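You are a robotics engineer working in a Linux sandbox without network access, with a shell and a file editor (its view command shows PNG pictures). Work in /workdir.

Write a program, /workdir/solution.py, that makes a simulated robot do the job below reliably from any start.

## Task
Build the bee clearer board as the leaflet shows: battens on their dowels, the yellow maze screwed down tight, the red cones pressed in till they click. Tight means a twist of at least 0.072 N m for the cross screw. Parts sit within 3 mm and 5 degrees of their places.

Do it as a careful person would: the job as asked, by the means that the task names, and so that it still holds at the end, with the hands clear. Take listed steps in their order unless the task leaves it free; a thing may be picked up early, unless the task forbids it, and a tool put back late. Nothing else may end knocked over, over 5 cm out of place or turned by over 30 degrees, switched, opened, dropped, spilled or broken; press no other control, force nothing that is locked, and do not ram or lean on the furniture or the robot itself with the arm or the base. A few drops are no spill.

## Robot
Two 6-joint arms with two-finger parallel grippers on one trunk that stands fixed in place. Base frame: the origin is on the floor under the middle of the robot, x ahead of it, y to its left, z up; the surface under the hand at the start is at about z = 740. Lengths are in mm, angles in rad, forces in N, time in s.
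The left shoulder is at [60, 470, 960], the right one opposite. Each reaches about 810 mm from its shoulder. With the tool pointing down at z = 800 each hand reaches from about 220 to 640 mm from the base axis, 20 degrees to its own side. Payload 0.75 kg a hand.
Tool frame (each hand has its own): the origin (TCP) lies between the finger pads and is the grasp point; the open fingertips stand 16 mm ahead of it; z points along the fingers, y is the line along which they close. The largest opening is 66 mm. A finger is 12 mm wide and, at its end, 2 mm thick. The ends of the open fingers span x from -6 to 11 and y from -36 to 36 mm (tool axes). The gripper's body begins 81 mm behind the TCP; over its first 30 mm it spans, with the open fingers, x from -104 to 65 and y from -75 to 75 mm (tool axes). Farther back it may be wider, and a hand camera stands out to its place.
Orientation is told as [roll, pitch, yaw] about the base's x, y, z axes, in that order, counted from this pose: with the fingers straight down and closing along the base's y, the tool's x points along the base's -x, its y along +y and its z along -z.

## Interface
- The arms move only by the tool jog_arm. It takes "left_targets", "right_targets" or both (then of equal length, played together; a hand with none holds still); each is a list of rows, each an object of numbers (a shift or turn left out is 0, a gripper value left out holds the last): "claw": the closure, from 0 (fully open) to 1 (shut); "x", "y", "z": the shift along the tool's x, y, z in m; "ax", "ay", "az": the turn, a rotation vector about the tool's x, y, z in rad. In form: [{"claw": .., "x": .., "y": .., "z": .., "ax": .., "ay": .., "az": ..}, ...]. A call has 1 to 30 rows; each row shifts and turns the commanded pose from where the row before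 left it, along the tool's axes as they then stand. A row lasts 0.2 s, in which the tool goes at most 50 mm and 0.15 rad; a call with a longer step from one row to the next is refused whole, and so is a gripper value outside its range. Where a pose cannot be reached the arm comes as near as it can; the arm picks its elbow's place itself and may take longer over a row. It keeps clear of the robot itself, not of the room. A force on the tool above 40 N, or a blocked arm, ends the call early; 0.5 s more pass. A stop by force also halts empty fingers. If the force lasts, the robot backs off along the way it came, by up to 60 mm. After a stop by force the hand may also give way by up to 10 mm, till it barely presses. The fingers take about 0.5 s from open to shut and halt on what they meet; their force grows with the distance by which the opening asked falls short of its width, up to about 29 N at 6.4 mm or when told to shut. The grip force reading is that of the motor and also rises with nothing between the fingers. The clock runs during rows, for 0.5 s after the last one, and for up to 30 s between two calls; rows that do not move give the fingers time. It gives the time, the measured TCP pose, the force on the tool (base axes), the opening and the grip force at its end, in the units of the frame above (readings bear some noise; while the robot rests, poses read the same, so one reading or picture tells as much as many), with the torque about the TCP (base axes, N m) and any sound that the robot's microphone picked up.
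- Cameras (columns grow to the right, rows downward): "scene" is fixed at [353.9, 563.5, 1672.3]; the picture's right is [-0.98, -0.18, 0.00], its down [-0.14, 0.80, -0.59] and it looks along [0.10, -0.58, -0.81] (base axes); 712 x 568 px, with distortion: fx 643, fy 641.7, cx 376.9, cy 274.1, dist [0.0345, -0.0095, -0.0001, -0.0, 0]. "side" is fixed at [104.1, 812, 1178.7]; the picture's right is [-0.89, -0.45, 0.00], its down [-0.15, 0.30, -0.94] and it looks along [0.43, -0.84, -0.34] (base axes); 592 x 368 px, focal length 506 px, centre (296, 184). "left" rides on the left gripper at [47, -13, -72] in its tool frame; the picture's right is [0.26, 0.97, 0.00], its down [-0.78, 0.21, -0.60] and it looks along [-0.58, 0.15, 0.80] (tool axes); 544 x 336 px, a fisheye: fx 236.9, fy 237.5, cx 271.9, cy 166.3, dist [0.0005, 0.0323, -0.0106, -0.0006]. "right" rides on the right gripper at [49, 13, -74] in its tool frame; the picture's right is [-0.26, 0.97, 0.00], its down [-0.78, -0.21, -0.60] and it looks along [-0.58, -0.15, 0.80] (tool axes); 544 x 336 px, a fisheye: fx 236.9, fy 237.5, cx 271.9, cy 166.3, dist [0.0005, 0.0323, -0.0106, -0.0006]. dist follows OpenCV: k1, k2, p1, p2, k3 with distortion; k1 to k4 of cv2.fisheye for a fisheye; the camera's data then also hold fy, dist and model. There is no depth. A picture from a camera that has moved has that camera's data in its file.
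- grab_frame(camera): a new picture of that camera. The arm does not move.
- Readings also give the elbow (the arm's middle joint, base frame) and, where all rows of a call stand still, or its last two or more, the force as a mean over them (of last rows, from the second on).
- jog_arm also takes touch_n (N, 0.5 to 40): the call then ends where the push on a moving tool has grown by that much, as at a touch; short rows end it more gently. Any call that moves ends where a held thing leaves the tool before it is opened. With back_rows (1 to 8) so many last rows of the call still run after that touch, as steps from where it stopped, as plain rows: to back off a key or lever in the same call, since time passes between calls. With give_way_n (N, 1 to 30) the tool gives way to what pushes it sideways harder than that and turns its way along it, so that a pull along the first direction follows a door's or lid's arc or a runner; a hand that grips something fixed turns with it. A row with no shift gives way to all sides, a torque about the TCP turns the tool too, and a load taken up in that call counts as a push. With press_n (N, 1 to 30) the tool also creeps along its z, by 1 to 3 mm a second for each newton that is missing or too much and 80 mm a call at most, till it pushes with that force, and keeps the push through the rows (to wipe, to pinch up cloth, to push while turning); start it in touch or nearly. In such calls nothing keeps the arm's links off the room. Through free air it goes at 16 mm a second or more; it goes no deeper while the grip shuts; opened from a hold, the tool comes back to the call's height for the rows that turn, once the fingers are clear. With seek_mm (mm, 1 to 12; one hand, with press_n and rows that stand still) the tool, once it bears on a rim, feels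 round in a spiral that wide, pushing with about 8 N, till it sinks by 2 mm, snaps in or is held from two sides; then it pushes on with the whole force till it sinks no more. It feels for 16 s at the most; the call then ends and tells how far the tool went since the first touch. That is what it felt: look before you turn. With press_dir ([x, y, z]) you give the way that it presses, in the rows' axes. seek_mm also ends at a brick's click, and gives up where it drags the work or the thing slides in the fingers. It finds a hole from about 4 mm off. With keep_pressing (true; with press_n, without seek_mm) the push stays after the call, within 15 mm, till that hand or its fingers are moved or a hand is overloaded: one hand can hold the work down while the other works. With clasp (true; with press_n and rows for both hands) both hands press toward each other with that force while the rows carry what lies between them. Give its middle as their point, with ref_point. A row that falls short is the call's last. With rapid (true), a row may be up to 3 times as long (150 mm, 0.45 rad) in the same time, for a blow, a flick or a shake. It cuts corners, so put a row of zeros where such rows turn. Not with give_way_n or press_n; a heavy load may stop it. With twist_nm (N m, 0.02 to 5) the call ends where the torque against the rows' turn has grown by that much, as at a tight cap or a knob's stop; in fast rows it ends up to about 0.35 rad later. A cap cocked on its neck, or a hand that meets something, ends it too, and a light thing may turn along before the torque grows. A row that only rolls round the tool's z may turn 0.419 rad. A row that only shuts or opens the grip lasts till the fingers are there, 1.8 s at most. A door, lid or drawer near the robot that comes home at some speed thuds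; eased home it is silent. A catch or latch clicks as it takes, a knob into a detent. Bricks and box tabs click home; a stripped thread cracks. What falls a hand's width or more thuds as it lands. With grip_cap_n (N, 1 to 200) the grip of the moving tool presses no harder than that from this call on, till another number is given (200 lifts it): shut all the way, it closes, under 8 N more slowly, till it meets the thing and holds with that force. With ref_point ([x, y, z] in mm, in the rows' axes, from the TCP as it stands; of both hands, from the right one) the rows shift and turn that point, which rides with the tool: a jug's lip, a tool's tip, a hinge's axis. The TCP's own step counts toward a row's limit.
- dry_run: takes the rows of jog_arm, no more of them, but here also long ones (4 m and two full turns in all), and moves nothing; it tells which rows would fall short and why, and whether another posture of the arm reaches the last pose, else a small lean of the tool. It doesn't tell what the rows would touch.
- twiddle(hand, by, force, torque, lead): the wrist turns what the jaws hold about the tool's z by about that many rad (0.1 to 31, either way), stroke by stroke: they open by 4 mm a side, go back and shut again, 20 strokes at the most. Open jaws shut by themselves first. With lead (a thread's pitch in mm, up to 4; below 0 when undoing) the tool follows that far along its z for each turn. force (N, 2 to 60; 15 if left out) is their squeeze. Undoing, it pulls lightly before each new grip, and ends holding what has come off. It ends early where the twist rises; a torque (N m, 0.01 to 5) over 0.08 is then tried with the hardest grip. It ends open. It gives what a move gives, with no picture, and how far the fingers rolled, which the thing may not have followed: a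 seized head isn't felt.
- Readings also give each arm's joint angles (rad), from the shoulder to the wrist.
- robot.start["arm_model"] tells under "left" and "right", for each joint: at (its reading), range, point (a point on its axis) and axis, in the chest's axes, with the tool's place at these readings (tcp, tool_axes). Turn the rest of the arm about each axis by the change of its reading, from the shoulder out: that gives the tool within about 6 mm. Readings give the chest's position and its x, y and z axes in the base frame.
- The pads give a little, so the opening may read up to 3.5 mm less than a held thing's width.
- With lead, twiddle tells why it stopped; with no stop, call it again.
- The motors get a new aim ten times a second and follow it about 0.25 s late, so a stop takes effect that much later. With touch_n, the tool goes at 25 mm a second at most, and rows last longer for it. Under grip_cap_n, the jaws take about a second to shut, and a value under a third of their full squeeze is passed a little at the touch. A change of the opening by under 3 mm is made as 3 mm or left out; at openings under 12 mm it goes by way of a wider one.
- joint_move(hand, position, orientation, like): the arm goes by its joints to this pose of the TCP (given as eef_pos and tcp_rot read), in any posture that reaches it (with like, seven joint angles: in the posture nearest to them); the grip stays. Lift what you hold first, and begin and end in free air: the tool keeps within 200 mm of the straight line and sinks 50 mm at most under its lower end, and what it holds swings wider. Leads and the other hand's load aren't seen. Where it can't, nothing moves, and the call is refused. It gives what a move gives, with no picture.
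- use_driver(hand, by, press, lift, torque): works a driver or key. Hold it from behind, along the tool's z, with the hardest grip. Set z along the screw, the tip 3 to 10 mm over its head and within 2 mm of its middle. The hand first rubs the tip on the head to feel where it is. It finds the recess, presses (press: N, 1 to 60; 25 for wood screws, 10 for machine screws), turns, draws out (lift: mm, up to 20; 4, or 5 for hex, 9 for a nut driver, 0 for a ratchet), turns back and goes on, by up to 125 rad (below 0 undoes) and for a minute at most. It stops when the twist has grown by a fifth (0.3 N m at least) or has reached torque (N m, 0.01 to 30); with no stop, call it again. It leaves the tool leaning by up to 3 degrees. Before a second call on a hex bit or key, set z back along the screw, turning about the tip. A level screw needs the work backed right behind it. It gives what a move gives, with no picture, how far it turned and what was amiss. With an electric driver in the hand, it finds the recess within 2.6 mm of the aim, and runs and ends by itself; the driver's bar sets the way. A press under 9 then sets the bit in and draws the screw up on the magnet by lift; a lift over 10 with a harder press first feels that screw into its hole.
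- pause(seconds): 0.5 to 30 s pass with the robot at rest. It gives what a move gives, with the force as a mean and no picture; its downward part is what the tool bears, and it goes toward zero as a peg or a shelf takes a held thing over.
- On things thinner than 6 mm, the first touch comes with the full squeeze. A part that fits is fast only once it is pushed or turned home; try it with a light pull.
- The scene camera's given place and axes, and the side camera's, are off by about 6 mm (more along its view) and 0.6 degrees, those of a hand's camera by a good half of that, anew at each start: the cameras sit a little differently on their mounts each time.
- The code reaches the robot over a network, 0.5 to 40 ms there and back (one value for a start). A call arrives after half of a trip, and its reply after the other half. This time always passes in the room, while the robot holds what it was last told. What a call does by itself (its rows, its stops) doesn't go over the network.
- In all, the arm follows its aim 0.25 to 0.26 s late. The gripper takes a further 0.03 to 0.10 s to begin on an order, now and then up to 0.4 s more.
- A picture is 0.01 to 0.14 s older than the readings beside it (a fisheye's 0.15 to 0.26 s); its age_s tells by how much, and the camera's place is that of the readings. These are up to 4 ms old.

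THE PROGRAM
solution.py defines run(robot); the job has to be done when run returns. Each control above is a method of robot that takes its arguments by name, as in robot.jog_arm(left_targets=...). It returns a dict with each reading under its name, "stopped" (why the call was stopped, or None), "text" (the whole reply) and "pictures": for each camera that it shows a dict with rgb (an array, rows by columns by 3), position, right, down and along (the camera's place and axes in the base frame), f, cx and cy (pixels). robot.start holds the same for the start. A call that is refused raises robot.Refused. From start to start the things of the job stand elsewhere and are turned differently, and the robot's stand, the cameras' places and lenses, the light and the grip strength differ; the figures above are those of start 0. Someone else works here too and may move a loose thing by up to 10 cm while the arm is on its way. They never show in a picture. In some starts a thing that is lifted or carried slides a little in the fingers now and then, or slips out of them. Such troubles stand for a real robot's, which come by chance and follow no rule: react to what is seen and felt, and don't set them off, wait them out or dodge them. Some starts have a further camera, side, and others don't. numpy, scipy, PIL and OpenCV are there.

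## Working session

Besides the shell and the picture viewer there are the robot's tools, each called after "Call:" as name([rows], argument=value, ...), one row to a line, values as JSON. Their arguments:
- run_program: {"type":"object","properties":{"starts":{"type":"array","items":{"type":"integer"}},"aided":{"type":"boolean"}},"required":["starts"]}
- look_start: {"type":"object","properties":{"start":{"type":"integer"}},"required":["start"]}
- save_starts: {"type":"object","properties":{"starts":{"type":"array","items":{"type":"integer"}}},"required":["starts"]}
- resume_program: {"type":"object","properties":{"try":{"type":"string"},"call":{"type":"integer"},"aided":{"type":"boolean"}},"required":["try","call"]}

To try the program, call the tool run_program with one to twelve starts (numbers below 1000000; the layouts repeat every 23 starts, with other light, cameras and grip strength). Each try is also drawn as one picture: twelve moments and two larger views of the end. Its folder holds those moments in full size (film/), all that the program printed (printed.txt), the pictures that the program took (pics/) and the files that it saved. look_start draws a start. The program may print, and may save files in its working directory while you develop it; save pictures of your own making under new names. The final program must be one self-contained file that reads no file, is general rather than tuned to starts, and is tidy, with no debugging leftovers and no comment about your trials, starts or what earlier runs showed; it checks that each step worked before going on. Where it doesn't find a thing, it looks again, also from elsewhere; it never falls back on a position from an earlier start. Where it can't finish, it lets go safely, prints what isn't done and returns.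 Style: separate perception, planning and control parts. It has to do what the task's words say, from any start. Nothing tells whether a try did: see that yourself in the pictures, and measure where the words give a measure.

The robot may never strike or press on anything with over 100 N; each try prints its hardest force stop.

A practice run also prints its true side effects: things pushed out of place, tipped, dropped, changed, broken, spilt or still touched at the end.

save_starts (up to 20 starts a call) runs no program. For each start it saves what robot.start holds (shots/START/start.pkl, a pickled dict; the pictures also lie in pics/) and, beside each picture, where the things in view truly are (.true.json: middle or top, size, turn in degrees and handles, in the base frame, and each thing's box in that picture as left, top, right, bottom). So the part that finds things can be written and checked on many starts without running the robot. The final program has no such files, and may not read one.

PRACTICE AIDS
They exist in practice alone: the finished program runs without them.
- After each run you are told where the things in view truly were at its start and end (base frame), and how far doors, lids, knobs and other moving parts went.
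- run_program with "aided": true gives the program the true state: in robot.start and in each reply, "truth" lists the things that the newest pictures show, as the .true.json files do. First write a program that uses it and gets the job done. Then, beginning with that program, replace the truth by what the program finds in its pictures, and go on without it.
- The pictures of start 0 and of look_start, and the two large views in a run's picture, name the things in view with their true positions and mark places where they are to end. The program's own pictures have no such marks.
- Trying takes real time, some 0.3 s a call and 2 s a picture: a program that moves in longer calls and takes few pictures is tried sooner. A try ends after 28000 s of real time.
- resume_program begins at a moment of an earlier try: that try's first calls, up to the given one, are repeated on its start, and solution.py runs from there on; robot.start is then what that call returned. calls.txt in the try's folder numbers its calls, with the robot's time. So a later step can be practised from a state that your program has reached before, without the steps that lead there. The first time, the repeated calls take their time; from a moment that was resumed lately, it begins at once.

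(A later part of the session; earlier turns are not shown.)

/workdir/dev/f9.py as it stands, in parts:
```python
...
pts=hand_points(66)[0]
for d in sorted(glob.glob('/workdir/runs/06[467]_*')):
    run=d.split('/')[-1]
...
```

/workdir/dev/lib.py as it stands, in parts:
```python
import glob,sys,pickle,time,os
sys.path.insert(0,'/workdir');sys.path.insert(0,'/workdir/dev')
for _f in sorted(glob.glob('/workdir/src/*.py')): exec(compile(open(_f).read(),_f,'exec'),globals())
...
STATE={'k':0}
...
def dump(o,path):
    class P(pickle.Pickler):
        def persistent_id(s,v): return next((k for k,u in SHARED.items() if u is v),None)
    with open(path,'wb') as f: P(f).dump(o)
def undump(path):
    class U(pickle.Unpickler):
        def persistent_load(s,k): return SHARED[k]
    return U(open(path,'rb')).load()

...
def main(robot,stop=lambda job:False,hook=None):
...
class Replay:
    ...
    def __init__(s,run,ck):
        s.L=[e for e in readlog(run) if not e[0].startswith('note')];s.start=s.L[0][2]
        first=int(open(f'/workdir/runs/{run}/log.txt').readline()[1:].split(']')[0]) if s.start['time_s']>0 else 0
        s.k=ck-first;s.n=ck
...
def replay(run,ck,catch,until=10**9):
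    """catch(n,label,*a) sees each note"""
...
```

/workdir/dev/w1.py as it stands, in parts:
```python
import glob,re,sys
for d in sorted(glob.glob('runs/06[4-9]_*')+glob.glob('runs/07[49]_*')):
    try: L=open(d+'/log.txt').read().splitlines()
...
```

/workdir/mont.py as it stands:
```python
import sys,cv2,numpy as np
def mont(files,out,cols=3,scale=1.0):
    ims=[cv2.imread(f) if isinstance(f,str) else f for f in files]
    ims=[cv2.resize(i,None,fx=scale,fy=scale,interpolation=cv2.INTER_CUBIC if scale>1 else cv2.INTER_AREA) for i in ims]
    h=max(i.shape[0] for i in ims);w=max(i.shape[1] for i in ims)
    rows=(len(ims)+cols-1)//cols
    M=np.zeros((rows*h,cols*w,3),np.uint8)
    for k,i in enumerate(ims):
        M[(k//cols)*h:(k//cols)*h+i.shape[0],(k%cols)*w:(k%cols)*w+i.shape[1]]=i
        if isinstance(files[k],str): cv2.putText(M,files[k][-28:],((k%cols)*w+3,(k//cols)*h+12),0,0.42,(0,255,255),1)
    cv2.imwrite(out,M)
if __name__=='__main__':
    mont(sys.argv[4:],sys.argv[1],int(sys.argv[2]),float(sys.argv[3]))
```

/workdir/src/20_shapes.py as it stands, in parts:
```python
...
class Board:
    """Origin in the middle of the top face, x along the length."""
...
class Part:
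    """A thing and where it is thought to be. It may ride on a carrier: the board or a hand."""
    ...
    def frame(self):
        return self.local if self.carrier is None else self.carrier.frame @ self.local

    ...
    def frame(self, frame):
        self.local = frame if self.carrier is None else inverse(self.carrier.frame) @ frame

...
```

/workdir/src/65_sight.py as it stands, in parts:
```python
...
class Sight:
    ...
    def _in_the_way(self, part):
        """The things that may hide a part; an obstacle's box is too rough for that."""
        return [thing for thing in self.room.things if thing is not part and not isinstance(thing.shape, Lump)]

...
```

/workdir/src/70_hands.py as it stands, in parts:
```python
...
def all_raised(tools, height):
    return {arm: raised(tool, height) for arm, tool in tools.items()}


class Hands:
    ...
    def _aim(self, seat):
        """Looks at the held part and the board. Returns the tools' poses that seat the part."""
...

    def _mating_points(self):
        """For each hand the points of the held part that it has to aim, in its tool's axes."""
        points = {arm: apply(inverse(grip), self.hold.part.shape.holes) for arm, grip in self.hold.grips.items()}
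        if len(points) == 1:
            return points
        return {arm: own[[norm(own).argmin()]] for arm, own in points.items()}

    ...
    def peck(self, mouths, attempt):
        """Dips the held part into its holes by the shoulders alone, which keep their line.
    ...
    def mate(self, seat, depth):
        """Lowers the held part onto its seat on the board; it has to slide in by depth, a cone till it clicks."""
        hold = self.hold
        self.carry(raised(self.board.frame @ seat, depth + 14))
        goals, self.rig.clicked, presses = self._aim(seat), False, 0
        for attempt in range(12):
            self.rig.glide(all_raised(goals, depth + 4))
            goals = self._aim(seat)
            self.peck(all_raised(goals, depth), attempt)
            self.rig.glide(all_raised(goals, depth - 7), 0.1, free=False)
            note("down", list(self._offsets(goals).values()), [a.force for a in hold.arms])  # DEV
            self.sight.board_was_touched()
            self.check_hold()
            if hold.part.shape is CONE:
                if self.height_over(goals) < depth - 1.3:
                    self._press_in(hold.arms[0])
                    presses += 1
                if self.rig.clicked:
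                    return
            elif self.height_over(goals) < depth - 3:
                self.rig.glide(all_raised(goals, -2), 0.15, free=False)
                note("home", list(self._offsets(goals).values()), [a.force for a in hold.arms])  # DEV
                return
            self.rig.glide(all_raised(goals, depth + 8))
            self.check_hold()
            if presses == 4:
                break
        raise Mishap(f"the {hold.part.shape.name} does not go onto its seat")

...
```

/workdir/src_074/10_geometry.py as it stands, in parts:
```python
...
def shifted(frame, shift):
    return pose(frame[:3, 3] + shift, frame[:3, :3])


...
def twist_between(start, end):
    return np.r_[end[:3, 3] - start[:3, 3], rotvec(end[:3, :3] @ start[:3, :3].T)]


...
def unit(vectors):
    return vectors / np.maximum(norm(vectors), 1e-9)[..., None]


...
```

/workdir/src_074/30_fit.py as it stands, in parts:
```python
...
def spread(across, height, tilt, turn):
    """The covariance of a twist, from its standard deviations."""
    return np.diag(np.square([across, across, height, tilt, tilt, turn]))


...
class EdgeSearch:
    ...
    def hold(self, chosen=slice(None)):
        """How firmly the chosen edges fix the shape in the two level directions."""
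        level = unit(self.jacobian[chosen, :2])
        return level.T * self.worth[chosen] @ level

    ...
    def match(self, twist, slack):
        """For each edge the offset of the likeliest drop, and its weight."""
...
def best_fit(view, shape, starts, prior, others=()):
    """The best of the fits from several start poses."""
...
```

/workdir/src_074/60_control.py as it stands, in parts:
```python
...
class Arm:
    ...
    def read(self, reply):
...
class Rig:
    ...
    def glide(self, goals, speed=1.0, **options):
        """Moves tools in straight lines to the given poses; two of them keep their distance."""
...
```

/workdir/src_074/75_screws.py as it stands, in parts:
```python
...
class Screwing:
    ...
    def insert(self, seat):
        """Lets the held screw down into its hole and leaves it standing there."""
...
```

```bash
cd /workdir && cat > dev/w2.py <<'EOF'
import sys;sys.path.insert(0,'/workdir/dev')
import lib
from lib import *
def go(run,ck,until,ns):
    def catch(n,l,*a):
        if l=='board' and n in ns:
            job=STATE['job'];view,fit,st=a
            asm=job.sight.assembly;loose=[t for t in job.sight._in_the_way(job.board) if t.seat is None]
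            print(n,'%.2f'%fit.support,twist_between(st,fit.frame)*[1,1,1,1e3,1e3,1e3],'eye',view.eye-st[:3,3])
            for sp in (spread(2,2,0.01,0.01),spread(4,5,0.03,0.02)):
                f=best_fit(view,asm,[fit.frame]*6,sp,loose)
                print('   wide %.2f'%f.support,twist_between(fit.frame,f.frame)*[1,1,1,1e3,1e3,1e3], 'rms %.2f'%np.sqrt(np.mean(f.offsets[f.on_edge]**2)))
    replay(run,ck,catch,until)
go('079_start194',306,345,(321,323,343))
EOF
python dev/w2.py; awk '/^class Assembly/,/^class [B-Z]/' src/20_shapes.py
```

```text
321 0.98 [-0.23  0.56  0.88  0.56 -2.67 -3.54] eye [  8.35  -3.82 123.66]
   wide 0.88 [ -1.51   0.01   0.25   5.1  -18.74  -6.91] rms 0.39
   wide 0.83 [ -2.14  -0.1    0.42  11.51 -28.02 -13.41] rms 0.27
323 0.82 [-0.26  1.86  0.7  -0.74 -6.25 -0.63] eye [  9.76  -2.45 113.43]
   wide 0.86 [ -1.18   0.01   0.23   8.99 -14.25 -11.04] rms 0.33
   wide 0.83 [ -1.53  -0.11   0.29  11.84 -18.54 -14.26] rms 0.25
343 0.82 [-0.03  1.21  0.27 -0.65 -5.25 -0.64] eye [  8.59  -2.07 113.54]
   wide 0.86 [ -0.79  -0.01   0.13   8.9   -9.8  -10.  ] rms 0.34
   wide 0.84 [ -1.03  -0.14   0.15  11.2  -12.54 -12.49] rms 0.30
class Assembly:
    """The board with the parts that are fitted to it, as one shape."""

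    def __init__(self, fitted):
        self.pieces = [Part(BOARD, pose())] + [Part(part.shape, part.local) for part in fitted]

    def edges(self, eye):
        visible = []
        for piece in self.pieces:
            if piece.shape not in (CONE, SCREW):
                edges = moved_edges(piece.frame, piece.shape.edges(apply(inverse(piece.frame), eye)))
                others = [other for other in self.pieces if other is not piece]
                visible.append(edges[~hidden(eye, edges[:, 0], others)])
        return np.concatenate(visible)


def squared_up(shape, frame):
    """Of the poses that look alike, a long batten's with its x to the left and a round part's with its y level."""
    if shape is LONG and frame[1, 0] < 0:
        return frame @ pose(axes=rot_z(np.pi))
    if shape not in (CONE, SCREW) or tilt_of(frame) < 0.15:
        return frame
    return pose(frame[:3, 3], rot_z(heading_of(frame[:3, 2])) @ rot_y(tilt_of(frame)))


def lying_cone(point, heading):
    """A cone that lies with its band over a point of a level face, the tip towards heading."""
    axes = rot_z(heading) @ rot_y(Cone.LYING_TILT)
    return pose(point + Cone.LYING_HEIGHT * EZ - 10 * axes[:, 2] * (1, 1, 0), axes)


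def lying_screw(point, heading):
    """A screw that lies with its head's rim on a point of a level face, the tip away from heading."""
    return pose(point + Screw.HEAD_RADIUS * EZ, rot_z(heading) @ rot_y(Screw.LYING_TILT))


def is_lying(frame):
    return tilt_of(frame) > 0.6
```

```bash
cd /workdir && sed -n 1,108p src/20_shapes.py
```

```text
# ======================================================================================
# The parts' shapes
# ======================================================================================
# A shape gives the edges that an eye sees as rows of (point, span, outward direction, tone) in
# its own axes, and blocks that tell what it hides.
# A tone weighs red, green and blue so that the part is higher than what lies outside the edge.

TABLE = 740.0
PALE = np.array([0.35, 0.25, 0.4])
DARK = -PALE
ORANGE = np.array([0.9, -0.35, -0.9])
LIT = np.array([0.9, 0.0, -0.9])
BROWN = np.array([1.0, 0.0, -1.5])
YELLOW = np.array([0.46, 0.46, -1.2])
BRIGHT_YELLOW = np.array([0.5, 0.6, -0.5])
STEEL = np.array([-0.4, -0.45, 0.9])
SHADED_STEEL = np.array([-0.5, -0.5, 0.5])
RED = np.array([0.6, -1.1, 0.0])


def line(start, end, outward, tone, step=3.0, weight=1.0):
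    start, end = np.array(start, float), np.array(end, float)
    count = max(int(norm(end - start) / step), 2)
    edges = np.empty((count, 4, 3))
    edges[:, 0] = start + (np.arange(count)[:, None] + 0.5) / count * (end - start)
    edges[:, 1:] = weight * (end - start) / count, outward, tone
    return edges


def ring(centre, radius, side, tone, count=20, weight=1.0):
    """A level circle: side is 1 round a disc and -1 round a hole."""
    angles = circle(count)
    radial = np.stack([np.cos(angles), np.sin(angles), 0 * angles], 1)
    spans = cross(EZ, radial) * weight * 2 * np.pi * radius / count
    return np.stack([centre + radius * radial, spans, side * radial, np.tile(tone, (count, 1))], 1)


def wall(start, end, bottom, top, eye, tone, step=3.0, brow=None):
    """The edges of an upright face whose outside is on the right of the way from start to end.

    A face that is turned to the eye shows its foot, and also its brow if that has a tone.
    """
    outward = cross(unit(np.array([*end, 0.0]) - (*start, 0)), EZ)
    facing = (eye - (*start, 0)) @ outward > 0
    shown = [(top, tone)] if not facing else [(bottom, tone)] + [(top, brow)] * (brow is not None)
    return np.concatenate([line((*start, z), (*end, z), outward, own, step, 1 / len(shown)) for z, own in shown])


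def sides(corners):
    return zip(corners, corners[1:] + corners[:1])


def rectangle(half_length, half_width):
    return [(half_length, -half_width), (half_length, half_width),
            (-half_length, half_width), (-half_length, -half_width)]


def blocked(eye, points, blocks, margin):
    """Which points are hidden from the eye by blocks that are grown by margin."""
    sight = points - eye
    sight[np.abs(sight) < 1e-9] = 1e-9
    low = (blocks[:, None, 0] - margin - eye) / sight
    high = (blocks[:, None, 1] + margin - eye) / sight
    enter, leave = np.minimum(low, high).max(-1), np.maximum(low, high).min(-1)
    return ((enter < leave) & (enter < 1) & (leave > 0)).any(0)


def moved_edges(frame, edges):
    result = edges.copy()
    result[:, :3] = edges[:, :3] @ frame[:3, :3].T
    result[:, 0] += frame[:3, 3]
    return result


def turned_silhouette(sections, eye, tone, step=2.0, foot=(0, 0, 0)):
    """The silhouette of a turned body, made of sections (z0, radius0, z1, radius1)."""
    eye = eye - foot
    towards, distance = unit(eye * [1, 1, 0]), max(norm(eye[:2]), 1e-6)
    pieces = []
    for z0, r0, z1, r1 in sections:
        slope = (r1 - r0) / (z1 - z0)
        grazing = (r0 + slope * (eye[2] - z0)) / distance
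        for side in (1, -1) if abs(grazing) < 1 else ():
            radial = rot_z(side * np.arccos(grazing)) @ towards
            pieces.append(line(r0 * radial + z0 * EZ, r1 * radial + z1 * EZ,
                               radial - slope * EZ, tone, step))
        for z, radius in ((z0, r0), (z1, r1)):
            rim = ring(z * EZ, radius, 1, tone, int(max(12, 2 * np.pi * radius / step)))
            rim[:, 2] = unit(cross(rim[:, 1], rim[:, 0] - eye))
            centre = (z0 + z1) / 2 * EZ
            rim[:, 2] *= np.sign(np.sum(rim[:, 2] * (rim[:, 0] - centre), 1))[:, None]
            pieces.append(rim)
    edges = np.concatenate(pieces)
    sight = edges[:, 0] + 0.3 * unit(edges[:, 2]) - eye
    rise, clear = np.where(np.abs(sight[:, 2]) < 1e-6, 1e-6, sight[:, 2]), True
    for z0, r0, z1, r1 in sections:
        first, last = np.clip(np.sort([(z0 - eye[2]) / rise, (z1 - eye[2]) / rise], axis=0), 0.5, 1.5)
        along = eye + np.linspace(first, last, 30)[..., None] * sight
        inside = norm(along[..., :2]) < r0 + (r1 - r0) / (z1 - z0) * (along[..., 2] - z0)
        clear &= ~(inside.any(0) & (last > first))
    return moved_edges(pose(foot), edges[clear])


def turned_blocks(sections):
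    return np.array([[(-r, -r, z0), (r, r, z1)] for z0, r0, z1, r1 in sections
                     for r in [0.45 * (r0 + r1)]])
```

```bash
cd /workdir && cat > dev/w3.py <<'EOF'
import sys,re;sys.path.insert(0,'/workdir/dev')
import lib
from lib import *
out=[]
runs=sorted(glob.glob('runs/06[467]_*')+glob.glob('runs/07[49]_*'))
part=int(sys.argv[1])
for d in runs[part::2]:
    run=d[5:];L=open(d+'/log.txt').read().splitlines()
    ck=None;first=None
    for l in L:
        m=re.match(r'\[(\d+)\] (.*)',l)
        if not m: continue
        n=int(m.group(1))
        if m.group(2).startswith('WORK'):
            if first: break
            ck=n if 'WORK maze' in l else None
        if ck and m.group(2).startswith('peck'): first=first or n;last=n
        if first and m.group(2).startswith('MISHAP'): break
    if not first: continue
    old=lib.best_fit;rec=[];cur={}
    def bf(view,shape,starts,prior,others=()):
        f=old(view,shape,starts,prior,others)
        if isinstance(shape,Assembly):
            import copy
            v=copy.copy(view);v.rgb=view.rgb.astype(np.uint8)
            cur.update(view=v,shape=shape,start=starts[0].copy(),prior=prior,others=copy.deepcopy(list(others)) if False else [Part(o.shape,o.frame.copy()) for o in others],frame=f.frame,support=f.support)
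        return f
    lib.best_fit=bf
    def catch(n,l,*a):
        if l=='peck': rec.append(dict(cur,n=n,peck=a))
        if l=='down': rec[-1]['down']=a[0]
        if l=='home': rec[-1]['home']=a[0]
    try: replay(run,ck,catch,min(last+3,first+100))
    except Exception as e: print(run,'ERR',e)
    lib.best_fit=old
    print(run,len(rec),'home' in rec[-1] if rec else None,flush=True)
    out.append((run,rec))
dump(out,f'data/mazeaim{part}.pk')
EOF
(python dev/w3.py 0 > /tmp/w30.txt 2>&1 &  python dev/w3.py 1 > /tmp/w31.txt 2>&1; wait); cat /tmp/w30.txt /tmp/w31.txt | tr '\n' ';' | cut -c1-2000
```

```text
064_start100 6 True;064_start102 1 True;064_start113 3 True;064_start93 1 True;064_start97 1 True;066_start117 1 True;066_start121 1 True;066_start126 1 True;066_start128 1 True;066_start130 1 True;067_start122 1 True;067_start135 1 True;067_start139 1 True;074_start133 3 True;074_start149 1 True;074_start169 1 True;074_start176 1 True;074_start200 1 True;079_start146 1 True;079_start162 2 True;079_start180 2 True;079_start190 1 True;Mishap: the maze does not go onto its seat.;079_start194 12 False;064_start101 1 True;064_start108 1 True;064_start92 1 True;064_start96 1 True;064_start98 1 True;066_start118 3 True;066_start129 1 True;066_start132 1 True;067_start127 3 True;067_start134 1 True;067_start136 2 True;067_start138 1 True;067_start140 10 True;074_start143 1 True;074_start161 2 True;074_start174 1 True;074_start192 8 True;074_start213 3 True;079_start151 1 True;079_start173 2 True;079_start184 2 True;079_start191 1 True;079_start204 3 True;
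```

```bash
cd /workdir && cat > dev/w4.py <<'EOF'
import sys,re;sys.path.insert(0,'/workdir/dev')
import lib,copy
from lib import *
data=undump('data/mazeaim0.pk')+undump('data/mazeaim1.pk')
class A2:
    def __init__(s,a,k): s.a,s.k=a,k
    def edges(s,eye):
        e=s.a.edges(eye)
        foot=(e[:,0,2]<0.5)&(np.abs(e[:,0,:2])<BOARD.HALF-5).all(1)&(e[:,3]==ORANGE).all(1)
        e[foot,3]+=s.k*DARK
        return e
for run,rec in sorted(data,key=lambda d:-len(d[1])):
    o=[]
    for c in (rec[0],rec[-1]):
        v=copy.copy(c['view']);v.rgb=v.rgb.astype(np.float32)
        f=best_fit(v,A2(c['shape'],1.0),[c['start']]*3,c['prior'],c['others'])
        o.append('%.2f>%.2f d(%5.1f %5.1f %5.1f)'%(c['support'],f.support,*(f.frame[:3,3]-c['frame'][:3,3])))
    c=rec[-1]
    print(run[4:].ljust(9),'%2d'%len(rec),*o,'peck',np.round(c['peck'][1][0].mean(0)[:2],1),'home',np.round(c['home'][0].mean(0),1) if 'home' in c else None)
EOF
python dev/w4.py
```

```text
start194  12 0.82>0.82 d(  0.1  -0.4   0.0) 0.82>0.82 d(  0.1  -0.2  -0.0) peck [ 0.6 -0.1] home None
start140  10 0.75>0.74 d( -0.0   0.3  -0.1) 0.73>0.74 d(  0.0  -0.1  -0.0) peck [-0.7  0.4] home [-1.7  2.4 -0.3]
start192   8 0.72>0.79 d(  0.2  -0.1   0.0) 0.75>0.76 d(  0.0   0.1  -0.1) peck [0.3 0.1] home [ 0.7 -1.3 -0.1]
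start100   6 0.99>0.99 d(  0.0  -0.0  -0.0) 1.00>0.99 d(  0.0  -0.1  -0.0) peck [-2.1 -2.4] home [-0.4 -1.9 -0.4]
start113   3 0.80>0.93 d( -0.5  -0.1   0.5) 0.93>0.93 d(  0.0  -0.0  -0.0) peck [-0.4  0.4] home [-0.1 -0.1 -0.2]
start133   3 0.91>0.93 d( -0.1  -0.1  -0.0) 0.82>0.90 d(  0.0  -0.1  -0.1) peck [-1.2 -1.2] home [-0.  -2.3 -1.1]
start118   3 0.84>0.84 d( -0.1  -0.0  -0.0) 0.94>0.95 d(  0.0  -0.1  -0.1) peck [-0.4  0.6] home [-0.3  0.4 -0.2]
start127   3 0.85>0.86 d( -0.0   0.0  -0.0) 0.96>0.96 d(  0.0  -0.0  -0.1) peck [0.3 0.4] home [ 0.   0.2 -0.5]
start213   3 0.87>0.87 d( -0.0   0.0  -0.0) 0.98>0.98 d(  0.0  -0.0  -0.0) peck [-0.1  1.2] home [-0.1  0.4 -0.6]
start204   3 0.76>0.93 d(  0.3  -0.2   0.1) 0.82>0.91 d(  0.1  -0.0  -0.2) peck [-0.6 -0.3] home [-0.4 -0.2 -0.6]
start162   2 0.88>0.93 d( -0.1   0.0  -0.0) 0.90>0.96 d( -0.1   0.0  -0.0) peck [-0.3  0.2] home [-0.4  0.3  0.5]
start180   2 0.95>0.95 d(  0.0   0.0  -0.0) 0.95>0.94 d(  0.0  -0.0  -0.0) peck [-0.7 -0.1] home [-0.2  0.5 -0.6]
start136   2 0.92>0.93 d(  0.0  -0.1  -0.0) 0.92>0.94 d(  0.0  -0.1  -0.1) peck [ 0.2 -0.5] home [-0.6 -0.4  0.1]
start161   2 0.88>0.88 d( -0.0   0.0  -0.0) 0.96>0.96 d( -0.0   0.0  -0.0) peck [0.4 0.2] home [-0.   0.3  0.4]
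start173   2 0.85>0.85 d( -0.1   0.0  -0.0) 0.92>0.92 d(  0.1  -0.2  -0.1) peck [ 0.2 -0.2] home [ 0.3  0.3 -0.5]
start184   2 0.94>0.95 d(  0.1  -0.1   0.0) 0.92>0.95 d(  0.0  -0.1  -0.1) peck [0.1 0.6] home [ 0.3  1.2 -0.2]
start102   1 0.85>0.85 d( -0.0   0.0  -0.0) 0.85>0.85 d( -0.0   0.0  -0.0) peck [-0.8 -0.4] home [-0.6  0.1  1.2]
start93    1 0.86>0.88 d( -0.1  -0.0  -0.0) 0.86>0.88 d( -0.1  -0.0  -0.0) peck [-0.6 -0.6] home [-0.1 -0.7 -0.2]
start97    1 0.91>0.93 d(  0.2  -0.1   0.1) 0.91>0.93 d(  0.2  -0.1   0.1) peck [-0.2 -0.5] home [ 0.4  0.3 -0.5]
start117   1 0.83>0.92 d( -0.2   0.1   0.0) 0.83>0.92 d( -0.2   0.1   0.0) peck [-1.2 -0.7] home [-0.8 -0.9 -0.5]
start121   1 0.84>0.85 d( -0.1   0.1  -0.0) 0.84>0.85 d( -0.1   0.1  -0.0) peck [-0.1  1. ] home [-0.5  0.2 -0. ]
start126   1 0.97>0.98 d(  0.0  -0.0  -0.1) 0.97>0.98 d(  0.0  -0.0  -0.1) peck [-0.3  0.5] home [ 0.4 -0.3 -0.4]
start128   1 0.90>0.90 d( -0.0  -0.0  -0.0) 0.90>0.90 d( -0.0  -0.0  -0.0) peck [-0.3 -0.2] home [-0.3  0.1  0.2]
start130   1 0.96>0.96 d(  0.0  -0.0  -0.0) 0.96>0.96 d(  0.0  -0.0  -0.0) peck [-0.2 -0.4] home [ 0.3  0.3 -0.4]
start122   1 0.97>0.99 d(  0.0  -0.0  -0.1) 0.97>0.99 d(  0.0  -0.0  -0.1) peck [-0.6 -0.1] home [-0.   0.3 -1.1]
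start135   1 0.93>0.95 d(  0.1   0.0  -0.0) 0.93>0.95 d(  0.1   0.0  -0.0) peck [0.1 0.6] home [ 0.2  0.8 -0.9]
start139   1 1.00>1.00 d( -0.0   0.1  -0.0) 1.00>1.00 d( -0.0   0.1  -0.0) peck [-0.2  0.8] home [ 0.5  0.5 -0.2]
start149   1 0.93>0.98 d( -0.0  -0.0  -0.1) 0.93>0.98 d( -0.0  -0.0  -0.1) peck [-0.  -0.1] home [-0.   0.5 -0.4]
start169   1 0.99>1.00 d(  0.0  -0.1  -0.0) 0.99>1.00 d(  0.0  -0.1  -0.0) peck [-0.3 -1.5] home [ 0.6 -0.9 -0.1]
start176   1 0.91>0.91 d(  0.0  -0.0  -0.1) 0.91>0.91 d(  0.0  -0.0  -0.1) peck [-0.2 -0.7] home [ 0.3 -0.2 -0.5]
start200   1 1.00>1.00 d( -0.0   0.0  -0.0) 1.00>1.00 d( -0.0   0.0  -0.0) peck [ 0.8 -0.4] home [1.  0.5 0.4]
start146   1 0.65>0.47 d(  0.9   0.2   0.5) 0.65>0.47 d(  0.9   0.2   0.5) peck [ 1.6 -0.2] home [2.1 0.5 1.9]
start190   1 0.87>0.87 d( -0.0   0.0  -0.0) 0.87>0.87 d( -0.0   0.0  -0.0) peck [0.2 0.2] home [-0.3 -0.2  0. ]
start101   1 0.86>0.86 d( -0.1   0.0  -0.0) 0.86>0.86 d( -0.1   0.0  -0.0) peck [-0.9  0.1] home [-0.1  0.7 -0. ]
start108   1 1.00>1.00 d( -0.0   0.0  -0.1) 1.00>1.00 d( -0.0   0.0  -0.1) peck [1.3 1.3] home [1.2 0.7 0.3]
start92    1 0.97>0.97 d(  0.0  -0.0  -0.0) 0.97>0.97 d(  0.0  -0.0  -0.0) peck [-0.8  0.7] home [ 0.2  1.4 -0.4]
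start96    1 0.99>0.99 d(  0.0   0.0  -0.0) 0.99>0.99 d(  0.0   0.0  -0.0) peck [-0.2  0.5] home [ 0.3  1.1 -0.2]
start98    1 0.82>0.83 d( -0.1  -0.0   0.0) 0.82>0.83 d( -0.1  -0.0   0.0) peck [-1.1 -1.4] home [-0.2 -0.7  0.1]
start129   1 0.89>0.89 d( -0.1   0.0  -0.0) 0.89>0.89 d( -0.1   0.0  -0.0) peck [-0.4  0.3] home [-0.2  0.2  0.2]
start132   1 0.85>0.91 d(  0.1  -0.1   0.0) 0.85>0.91 d(  0.1  -0.1   0.0) peck [-0.9 -0.4] home [0.  0.4 0.3]
start134   1 0.84>0.83 d( -0.0   0.0  -0.0) 0.84>0.83 d( -0.0   0.0  -0.0) peck [-0.2 -1.3] home [-0.5 -0.5  0.1]
start138   1 0.86>0.93 d(  0.0  -0.1  -0.1) 0.86>0.93 d(  0.0  -0.1  -0.1) peck [-0.5  0.4] home [ 0.3  0.5 -0.8]
start143   1 0.89>0.89 d( -0.0   0.0  -0.0) 0.89>0.89 d( -0.0   0.0  -0.0) peck [-1.1 -0.5] home [-0.   0.3  0.5]
start174   1 0.89>0.89 d(  0.0  -0.0   0.0) 0.89>0.89 d(  0.0  -0.0   0.0) peck [-1.2 -0.8] home [-0.1 -0.   0.7]
start151   1 0.98>0.99 d( -0.0  -0.1  -0.0) 0.98>0.99 d( -0.0  -0.1  -0.0) peck [0.3 0.1] home [-0.   0.7 -0.6]
start191   1 0.86>0.83 d( -0.0  -0.0   0.0) 0.86>0.83 d( -0.0  -0.0   0.0) peck [-0.5 -1.1] home [ 0.  -0.1 -0.6]
```

```bash
cd /workdir && python - <<'EOF'
import sys
sys.path.insert(0,'/workdir/dev'); from ed import *
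ed('70','''    def _mating_points(self):''','''    def _aim_from_beside(self, seat, goals):
        """Aims the maze from beside its seat, where it does not hide the board's nearest marks."""
        ((arm, over),) = all_raised(goals, Board.PEG_HEIGHT + 14).items()
        self.rig.glide({arm: shifted(over, 30 * unit(over[:3, 0] * (1, 1, 0)) - 42 * EX)})
        goals = self._aim(seat)
        self.rig.glide(all_raised(goals, Board.PEG_HEIGHT + 10))
        return goals

    def _mating_points(self):''')
ed('70','''            self.rig.glide(all_raised(goals, depth + 4))
            goals = self._aim(seat)
            self.peck(''','''            if hold.part.shape is MAZE and attempt % 2 == 0:
                goals = self._aim_from_beside(seat, goals)
            else:
                self.rig.glide(all_raised(goals, depth + 4))
                goals = self._aim(seat)
            self.peck(''')
EOF
cat > solution.py <<'EOF'
import sys
sys.path.insert(0,'/workdir/dev')
import lib
def run(robot): lib.main(robot,stop=lambda job:job.mishaps>3 or any(p.seat is not None for p in job.room.of(lib.MAZE)))
EOF
for r in 079_start194 067_start140 074_start192 064_start100 074_start133; do echo $r $(grep -B1 -A1 "WORK maze" runs/$r/log.txt | grep -E "CK|fit" | cut -c1-30 | tr '\n' ' '); done
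```

```text
079_start194 [241] CK t=413 cpu=42 wall=541 [273] CK t=465 cpu=55 wall=606 [306] CK t=527 cpu=67 wall=683 [306] fit right 3.30 29.89 [463] CK t=754 cpu=91 wall=100 [463] fit right 3.42 30.04 [630] CK t=996 cpu=115 wall=13 [630] fit right 3.47 29.96 [815] CK t=1267 cpu=141 wall=1 [815] fit right 4.14 29.74
067_start140 [237] CK t=430 cpu=55 wall=561 [237] fit right 0.31 9.90 [275] CK t=493 cpu=70 wall=654 [275] fit right 13.38 30.14
074_start192 [271] CK t=471 cpu=68 wall=672 [271] fit right 0.65 9.90
064_start100 [231] CK t=398 cpu=49 wall=469 [231] fit right 0.89 10.06
074_start133 [315] CK t=553 cpu=88 wall=790 [315] fit right 0.87 9.84
```

Call:
resume_program(try="runs/079_start194", call=306)

```text
start 194: the program ran to its end; ended at 579 s after 28 calls; force stops 0; side effects: none; picture: runs/080_start194/film.png
truly, at the start (base frame, mm): clearer board middle [528.0, -138.0, 753.0], turned -90.0 degrees; long batten middle [305.0, -205.0, 749.0], turned -91.0 degrees; short batten middle [510.0, 170.0, 749.0], turned -8.0 degrees; long batten middle [374.0, -87.0, 749.0], turned -90.0 degrees; short batten middle [492.0, 281.0, 749.0], turned -153.0 degrees; escape maze middle [695.0, -452.0, 745.0], turned -78.0 degrees; escape cone middle [339.0, 261.0, 752.0], turned -65.0 degrees; escape cone middle [314.0, 116.0, 752.0], turned 95.0 degrees; escape cone middle [291.0, -570.0, 752.0], turned 146.0 degrees; escape cone middle [390.0, -564.0, 752.0], turned -62.0 degrees; stubby screwdriver middle [467.0, -449.0, 756.0], turned 13.0 degrees
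truly, at the end (base frame, mm): clearer board middle [391.0, -118.0, 753.0], turned -90.0 degrees; long batten middle [487.0, -118.0, 758.0], turned -90.0 degrees; short batten middle [393.0, 132.0, 758.0], turned 0.0 degrees; long batten middle [296.0, -117.0, 758.0], turned -90.0 degrees; short batten middle [390.0, -367.0, 758.0], turned 0.0 degrees; escape maze middle [392.0, -117.0, 754.0], turned 90.0 degrees; escape cone middle [339.0, 261.0, 752.0], turned -65.0 degrees; escape cone middle [299.0, 183.0, 766.0], turned -92.0 degrees; escape cone middle [291.0, -570.0, 752.0], turned 146.0 degrees; escape cone middle [390.0, -564.0, 752.0], turned -62.0 degrees; cross screw middle [617.0, -502.0, 754.0], turned -90.0 degrees; wing nut middle [426.0, 635.0, 862.0], turned -30.0 degrees; scrap tray middle [495.0, 450.0, 751.0], turned -90.0 degrees; roof board middle [455.0, 685.0, 845.0], turned -30.0 degrees; nest board middle [455.0, 685.0, 829.0], turned -30.0 degrees; nest board middle [455.0, 685.0, 814.0], turned -30.0 degrees
stopped
```

Call:
resume_program(try="runs/074_start192", call=271)

```text
start 192: the program ran to its end; ended at 512 s after 28 calls; force stops 0; side effects: none; picture: runs/081_start192/film.png
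truly, at the start (base frame, mm): clearer board middle [602.0, -91.0, 753.0], turned -87.0 degrees; long batten middle [395.0, -59.0, 749.0], turned -92.0 degrees; short batten middle [639.0, 233.0, 749.0], turned -1.0 degrees; long batten middle [447.0, -34.0, 749.0], turned -90.0 degrees; short batten middle [607.0, 273.0, 749.0], turned 0.0 degrees; escape maze middle [561.0, -416.0, 745.0], turned -3.0 degrees; escape cone middle [574.0, 334.0, 752.0], turned 128.0 degrees; escape cone middle [463.0, 347.0, 752.0], turned 142.0 degrees; escape cone middle [518.0, -549.0, 752.0], turned 170.0 degrees; escape cone middle [407.0, -518.0, 752.0], turned -115.0 degrees; stubby screwdriver middle [580.0, -490.0, 756.0], turned 0.0 degrees
truly, at the end (base frame, mm): clearer board middle [431.0, -21.0, 753.0], turned -91.0 degrees; long batten middle [527.0, -22.0, 758.0], turned -91.0 degrees; short batten middle [428.0, -270.0, 758.0], turned 179.0 degrees; long batten middle [336.0, -19.0, 758.0], turned -91.0 degrees; short batten middle [435.0, 229.0, 758.0], turned -1.0 degrees; escape maze middle [432.0, -21.0, 754.0], turned 89.0 degrees; escape cone middle [574.0, 334.0, 752.0], turned 128.0 degrees; escape cone middle [461.0, 344.0, 752.0], turned -178.0 degrees; escape cone middle [518.0, -549.0, 752.0], turned 170.0 degrees; escape cone middle [407.0, -518.0, 752.0], turned -115.0 degrees; wing nut middle [526.0, 685.0, 862.0], turned -30.0 degrees; scrap tray middle [595.0, 500.0, 751.0], turned -90.0 degrees; roof board middle [555.0, 735.0, 845.0], turned -30.0 degrees; nest board middle [555.0, 735.0, 829.0], turned -30.0 degrees; nest board middle [555.0, 735.0, 814.0], turned -30.0 degrees; moldy nest board middle [555.0, 735.0, 799.0], turned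 -30.0 degrees
stopped
```

```bash
cd /workdir; cut -c1-130 runs/080_start194/log.txt | sed -n 4,40p; cut -c1-130 runs/081_start192/log.txt | sed -n 6,40p; k=$(grep -B2 peck runs/080_start194/log.txt | grep -o "board #[0-9]*" | head -1 | cut -d# -f2); k2=$(grep -B2 peck runs/081_start192/log.txt | grep -o "board #[0-9]*" | head -1 | cut -d# -f2); python mont.py v/a.png 2 1.5 runs/080_start194/v/$(printf %03d $k)*.jpg runs/081_start192/v/$(printf %03d $k2)*.jpg
```

```text
[307] travel 1 (-2.3 2.4 -10.4 4.1 13.8 4.0)
[308] maze #1 1.00 202 w0.99 (1.5 0.4 1.8 -0.2 -1.1 5.4)
[314] reached (0.1 -0.0 0.2 -1.6 -7.0 -3.2)
[315] shut 54.80 33.00
[319] travel 3 (0.0 -4.6 2.9 -13.7 -14.2 -1.2)
[320] maze #2 1.00 178 w0.99 (-0.1 -0.5 0.2 12.7 3.5 -5.3)
[320] board #3 0.96 140 w0.00 (0.3 -0.1 0.9 1.2 -0.6 -2.3)
[322] maze #4 0.99 177 w0.98 (-0.0 -0.0 0.0 0.2 4.4 -0.5)
[322] board #5 0.99 185 w0.95 (-0.5 -1.2 0.7 0.3 -2.3 -6.1)
[327] peck (-0.2 0.2 0.0 -0.1 0.2 0.0) (0.2 -0.6 -2.4 0.8 -0.6 -2.8)
[328] down (0.8 0.3 -0.1 0.6 0.3 0.1) (-0.7 -1.3 3.9)
[329] home (1.0 0.4 -0.0 0.8 0.4 0.3) (-1.7 -3.5 7.7)
[332] travel 1 (-1.3 -1.3 -2.7 -3.9 13.1 3.1)
[333] board #6 0.98 426 w0.97 (0.3 0.7 0.6 2.4 2.4 4.8)
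[333] maze #7 0.95 105 w0.92 (0.6 0.3 -0.6 -2.7 -2.7 0.5)
[333] sits maze (0.6 0.2)
[334] CK t=579 cpu=3 wall=50
[334] END t=579 cpu=3 wall=50
[277] reached (0.6 -0.1 0.3 0.3 -6.8 0.4)
[278] shut 54.70 33.60
[281] travel 3 (1.5 -0.6 0.7 -5.4 -14.3 1.6)
[282] maze #2 1.00 139 w0.99 (0.1 0.9 0.4 8.9 5.1 -1.5)
[282] board #3 0.74 182 w0.69 (-0.4 0.2 0.9 -2.0 -0.8 -3.9)
[284] maze #4 0.98 136 w0.97 (-0.0 -0.1 0.1 -0.5 -0.1 0.1)
[284] board #5 0.72 189 w0.69 (-0.1 -0.7 0.1 -0.2 -0.5 3.2)
[292] peck (-0.3 -0.2 0.0 -0.4 -0.2 0.0) (0.0 -0.8 0.1 -0.1 -0.8 -0.2)
[293] down (-0.1 -0.7 1.4 0.0 -0.7 1.4) (-1.3 -1.0 2.5)
[294] home (0.2 -0.2 0.3 0.3 -0.2 0.3) (-6.2 -6.8 3.6)
[297] travel 1 (0.2 -0.0 0.7 -2.3 -6.8 2.6)
[298] board #6 0.92 397 w0.89 (-0.5 -0.6 0.1 0.9 -0.3 0.1)
[298] maze #7 0.96 78 w0.89 (0.2 0.1 -0.4 -1.5 0.9 3.0)
[298] sits maze (0.2 0.1)
[299] CK t=512 cpu=3 wall=45
[299] END t=512 cpu=3 wall=45
```

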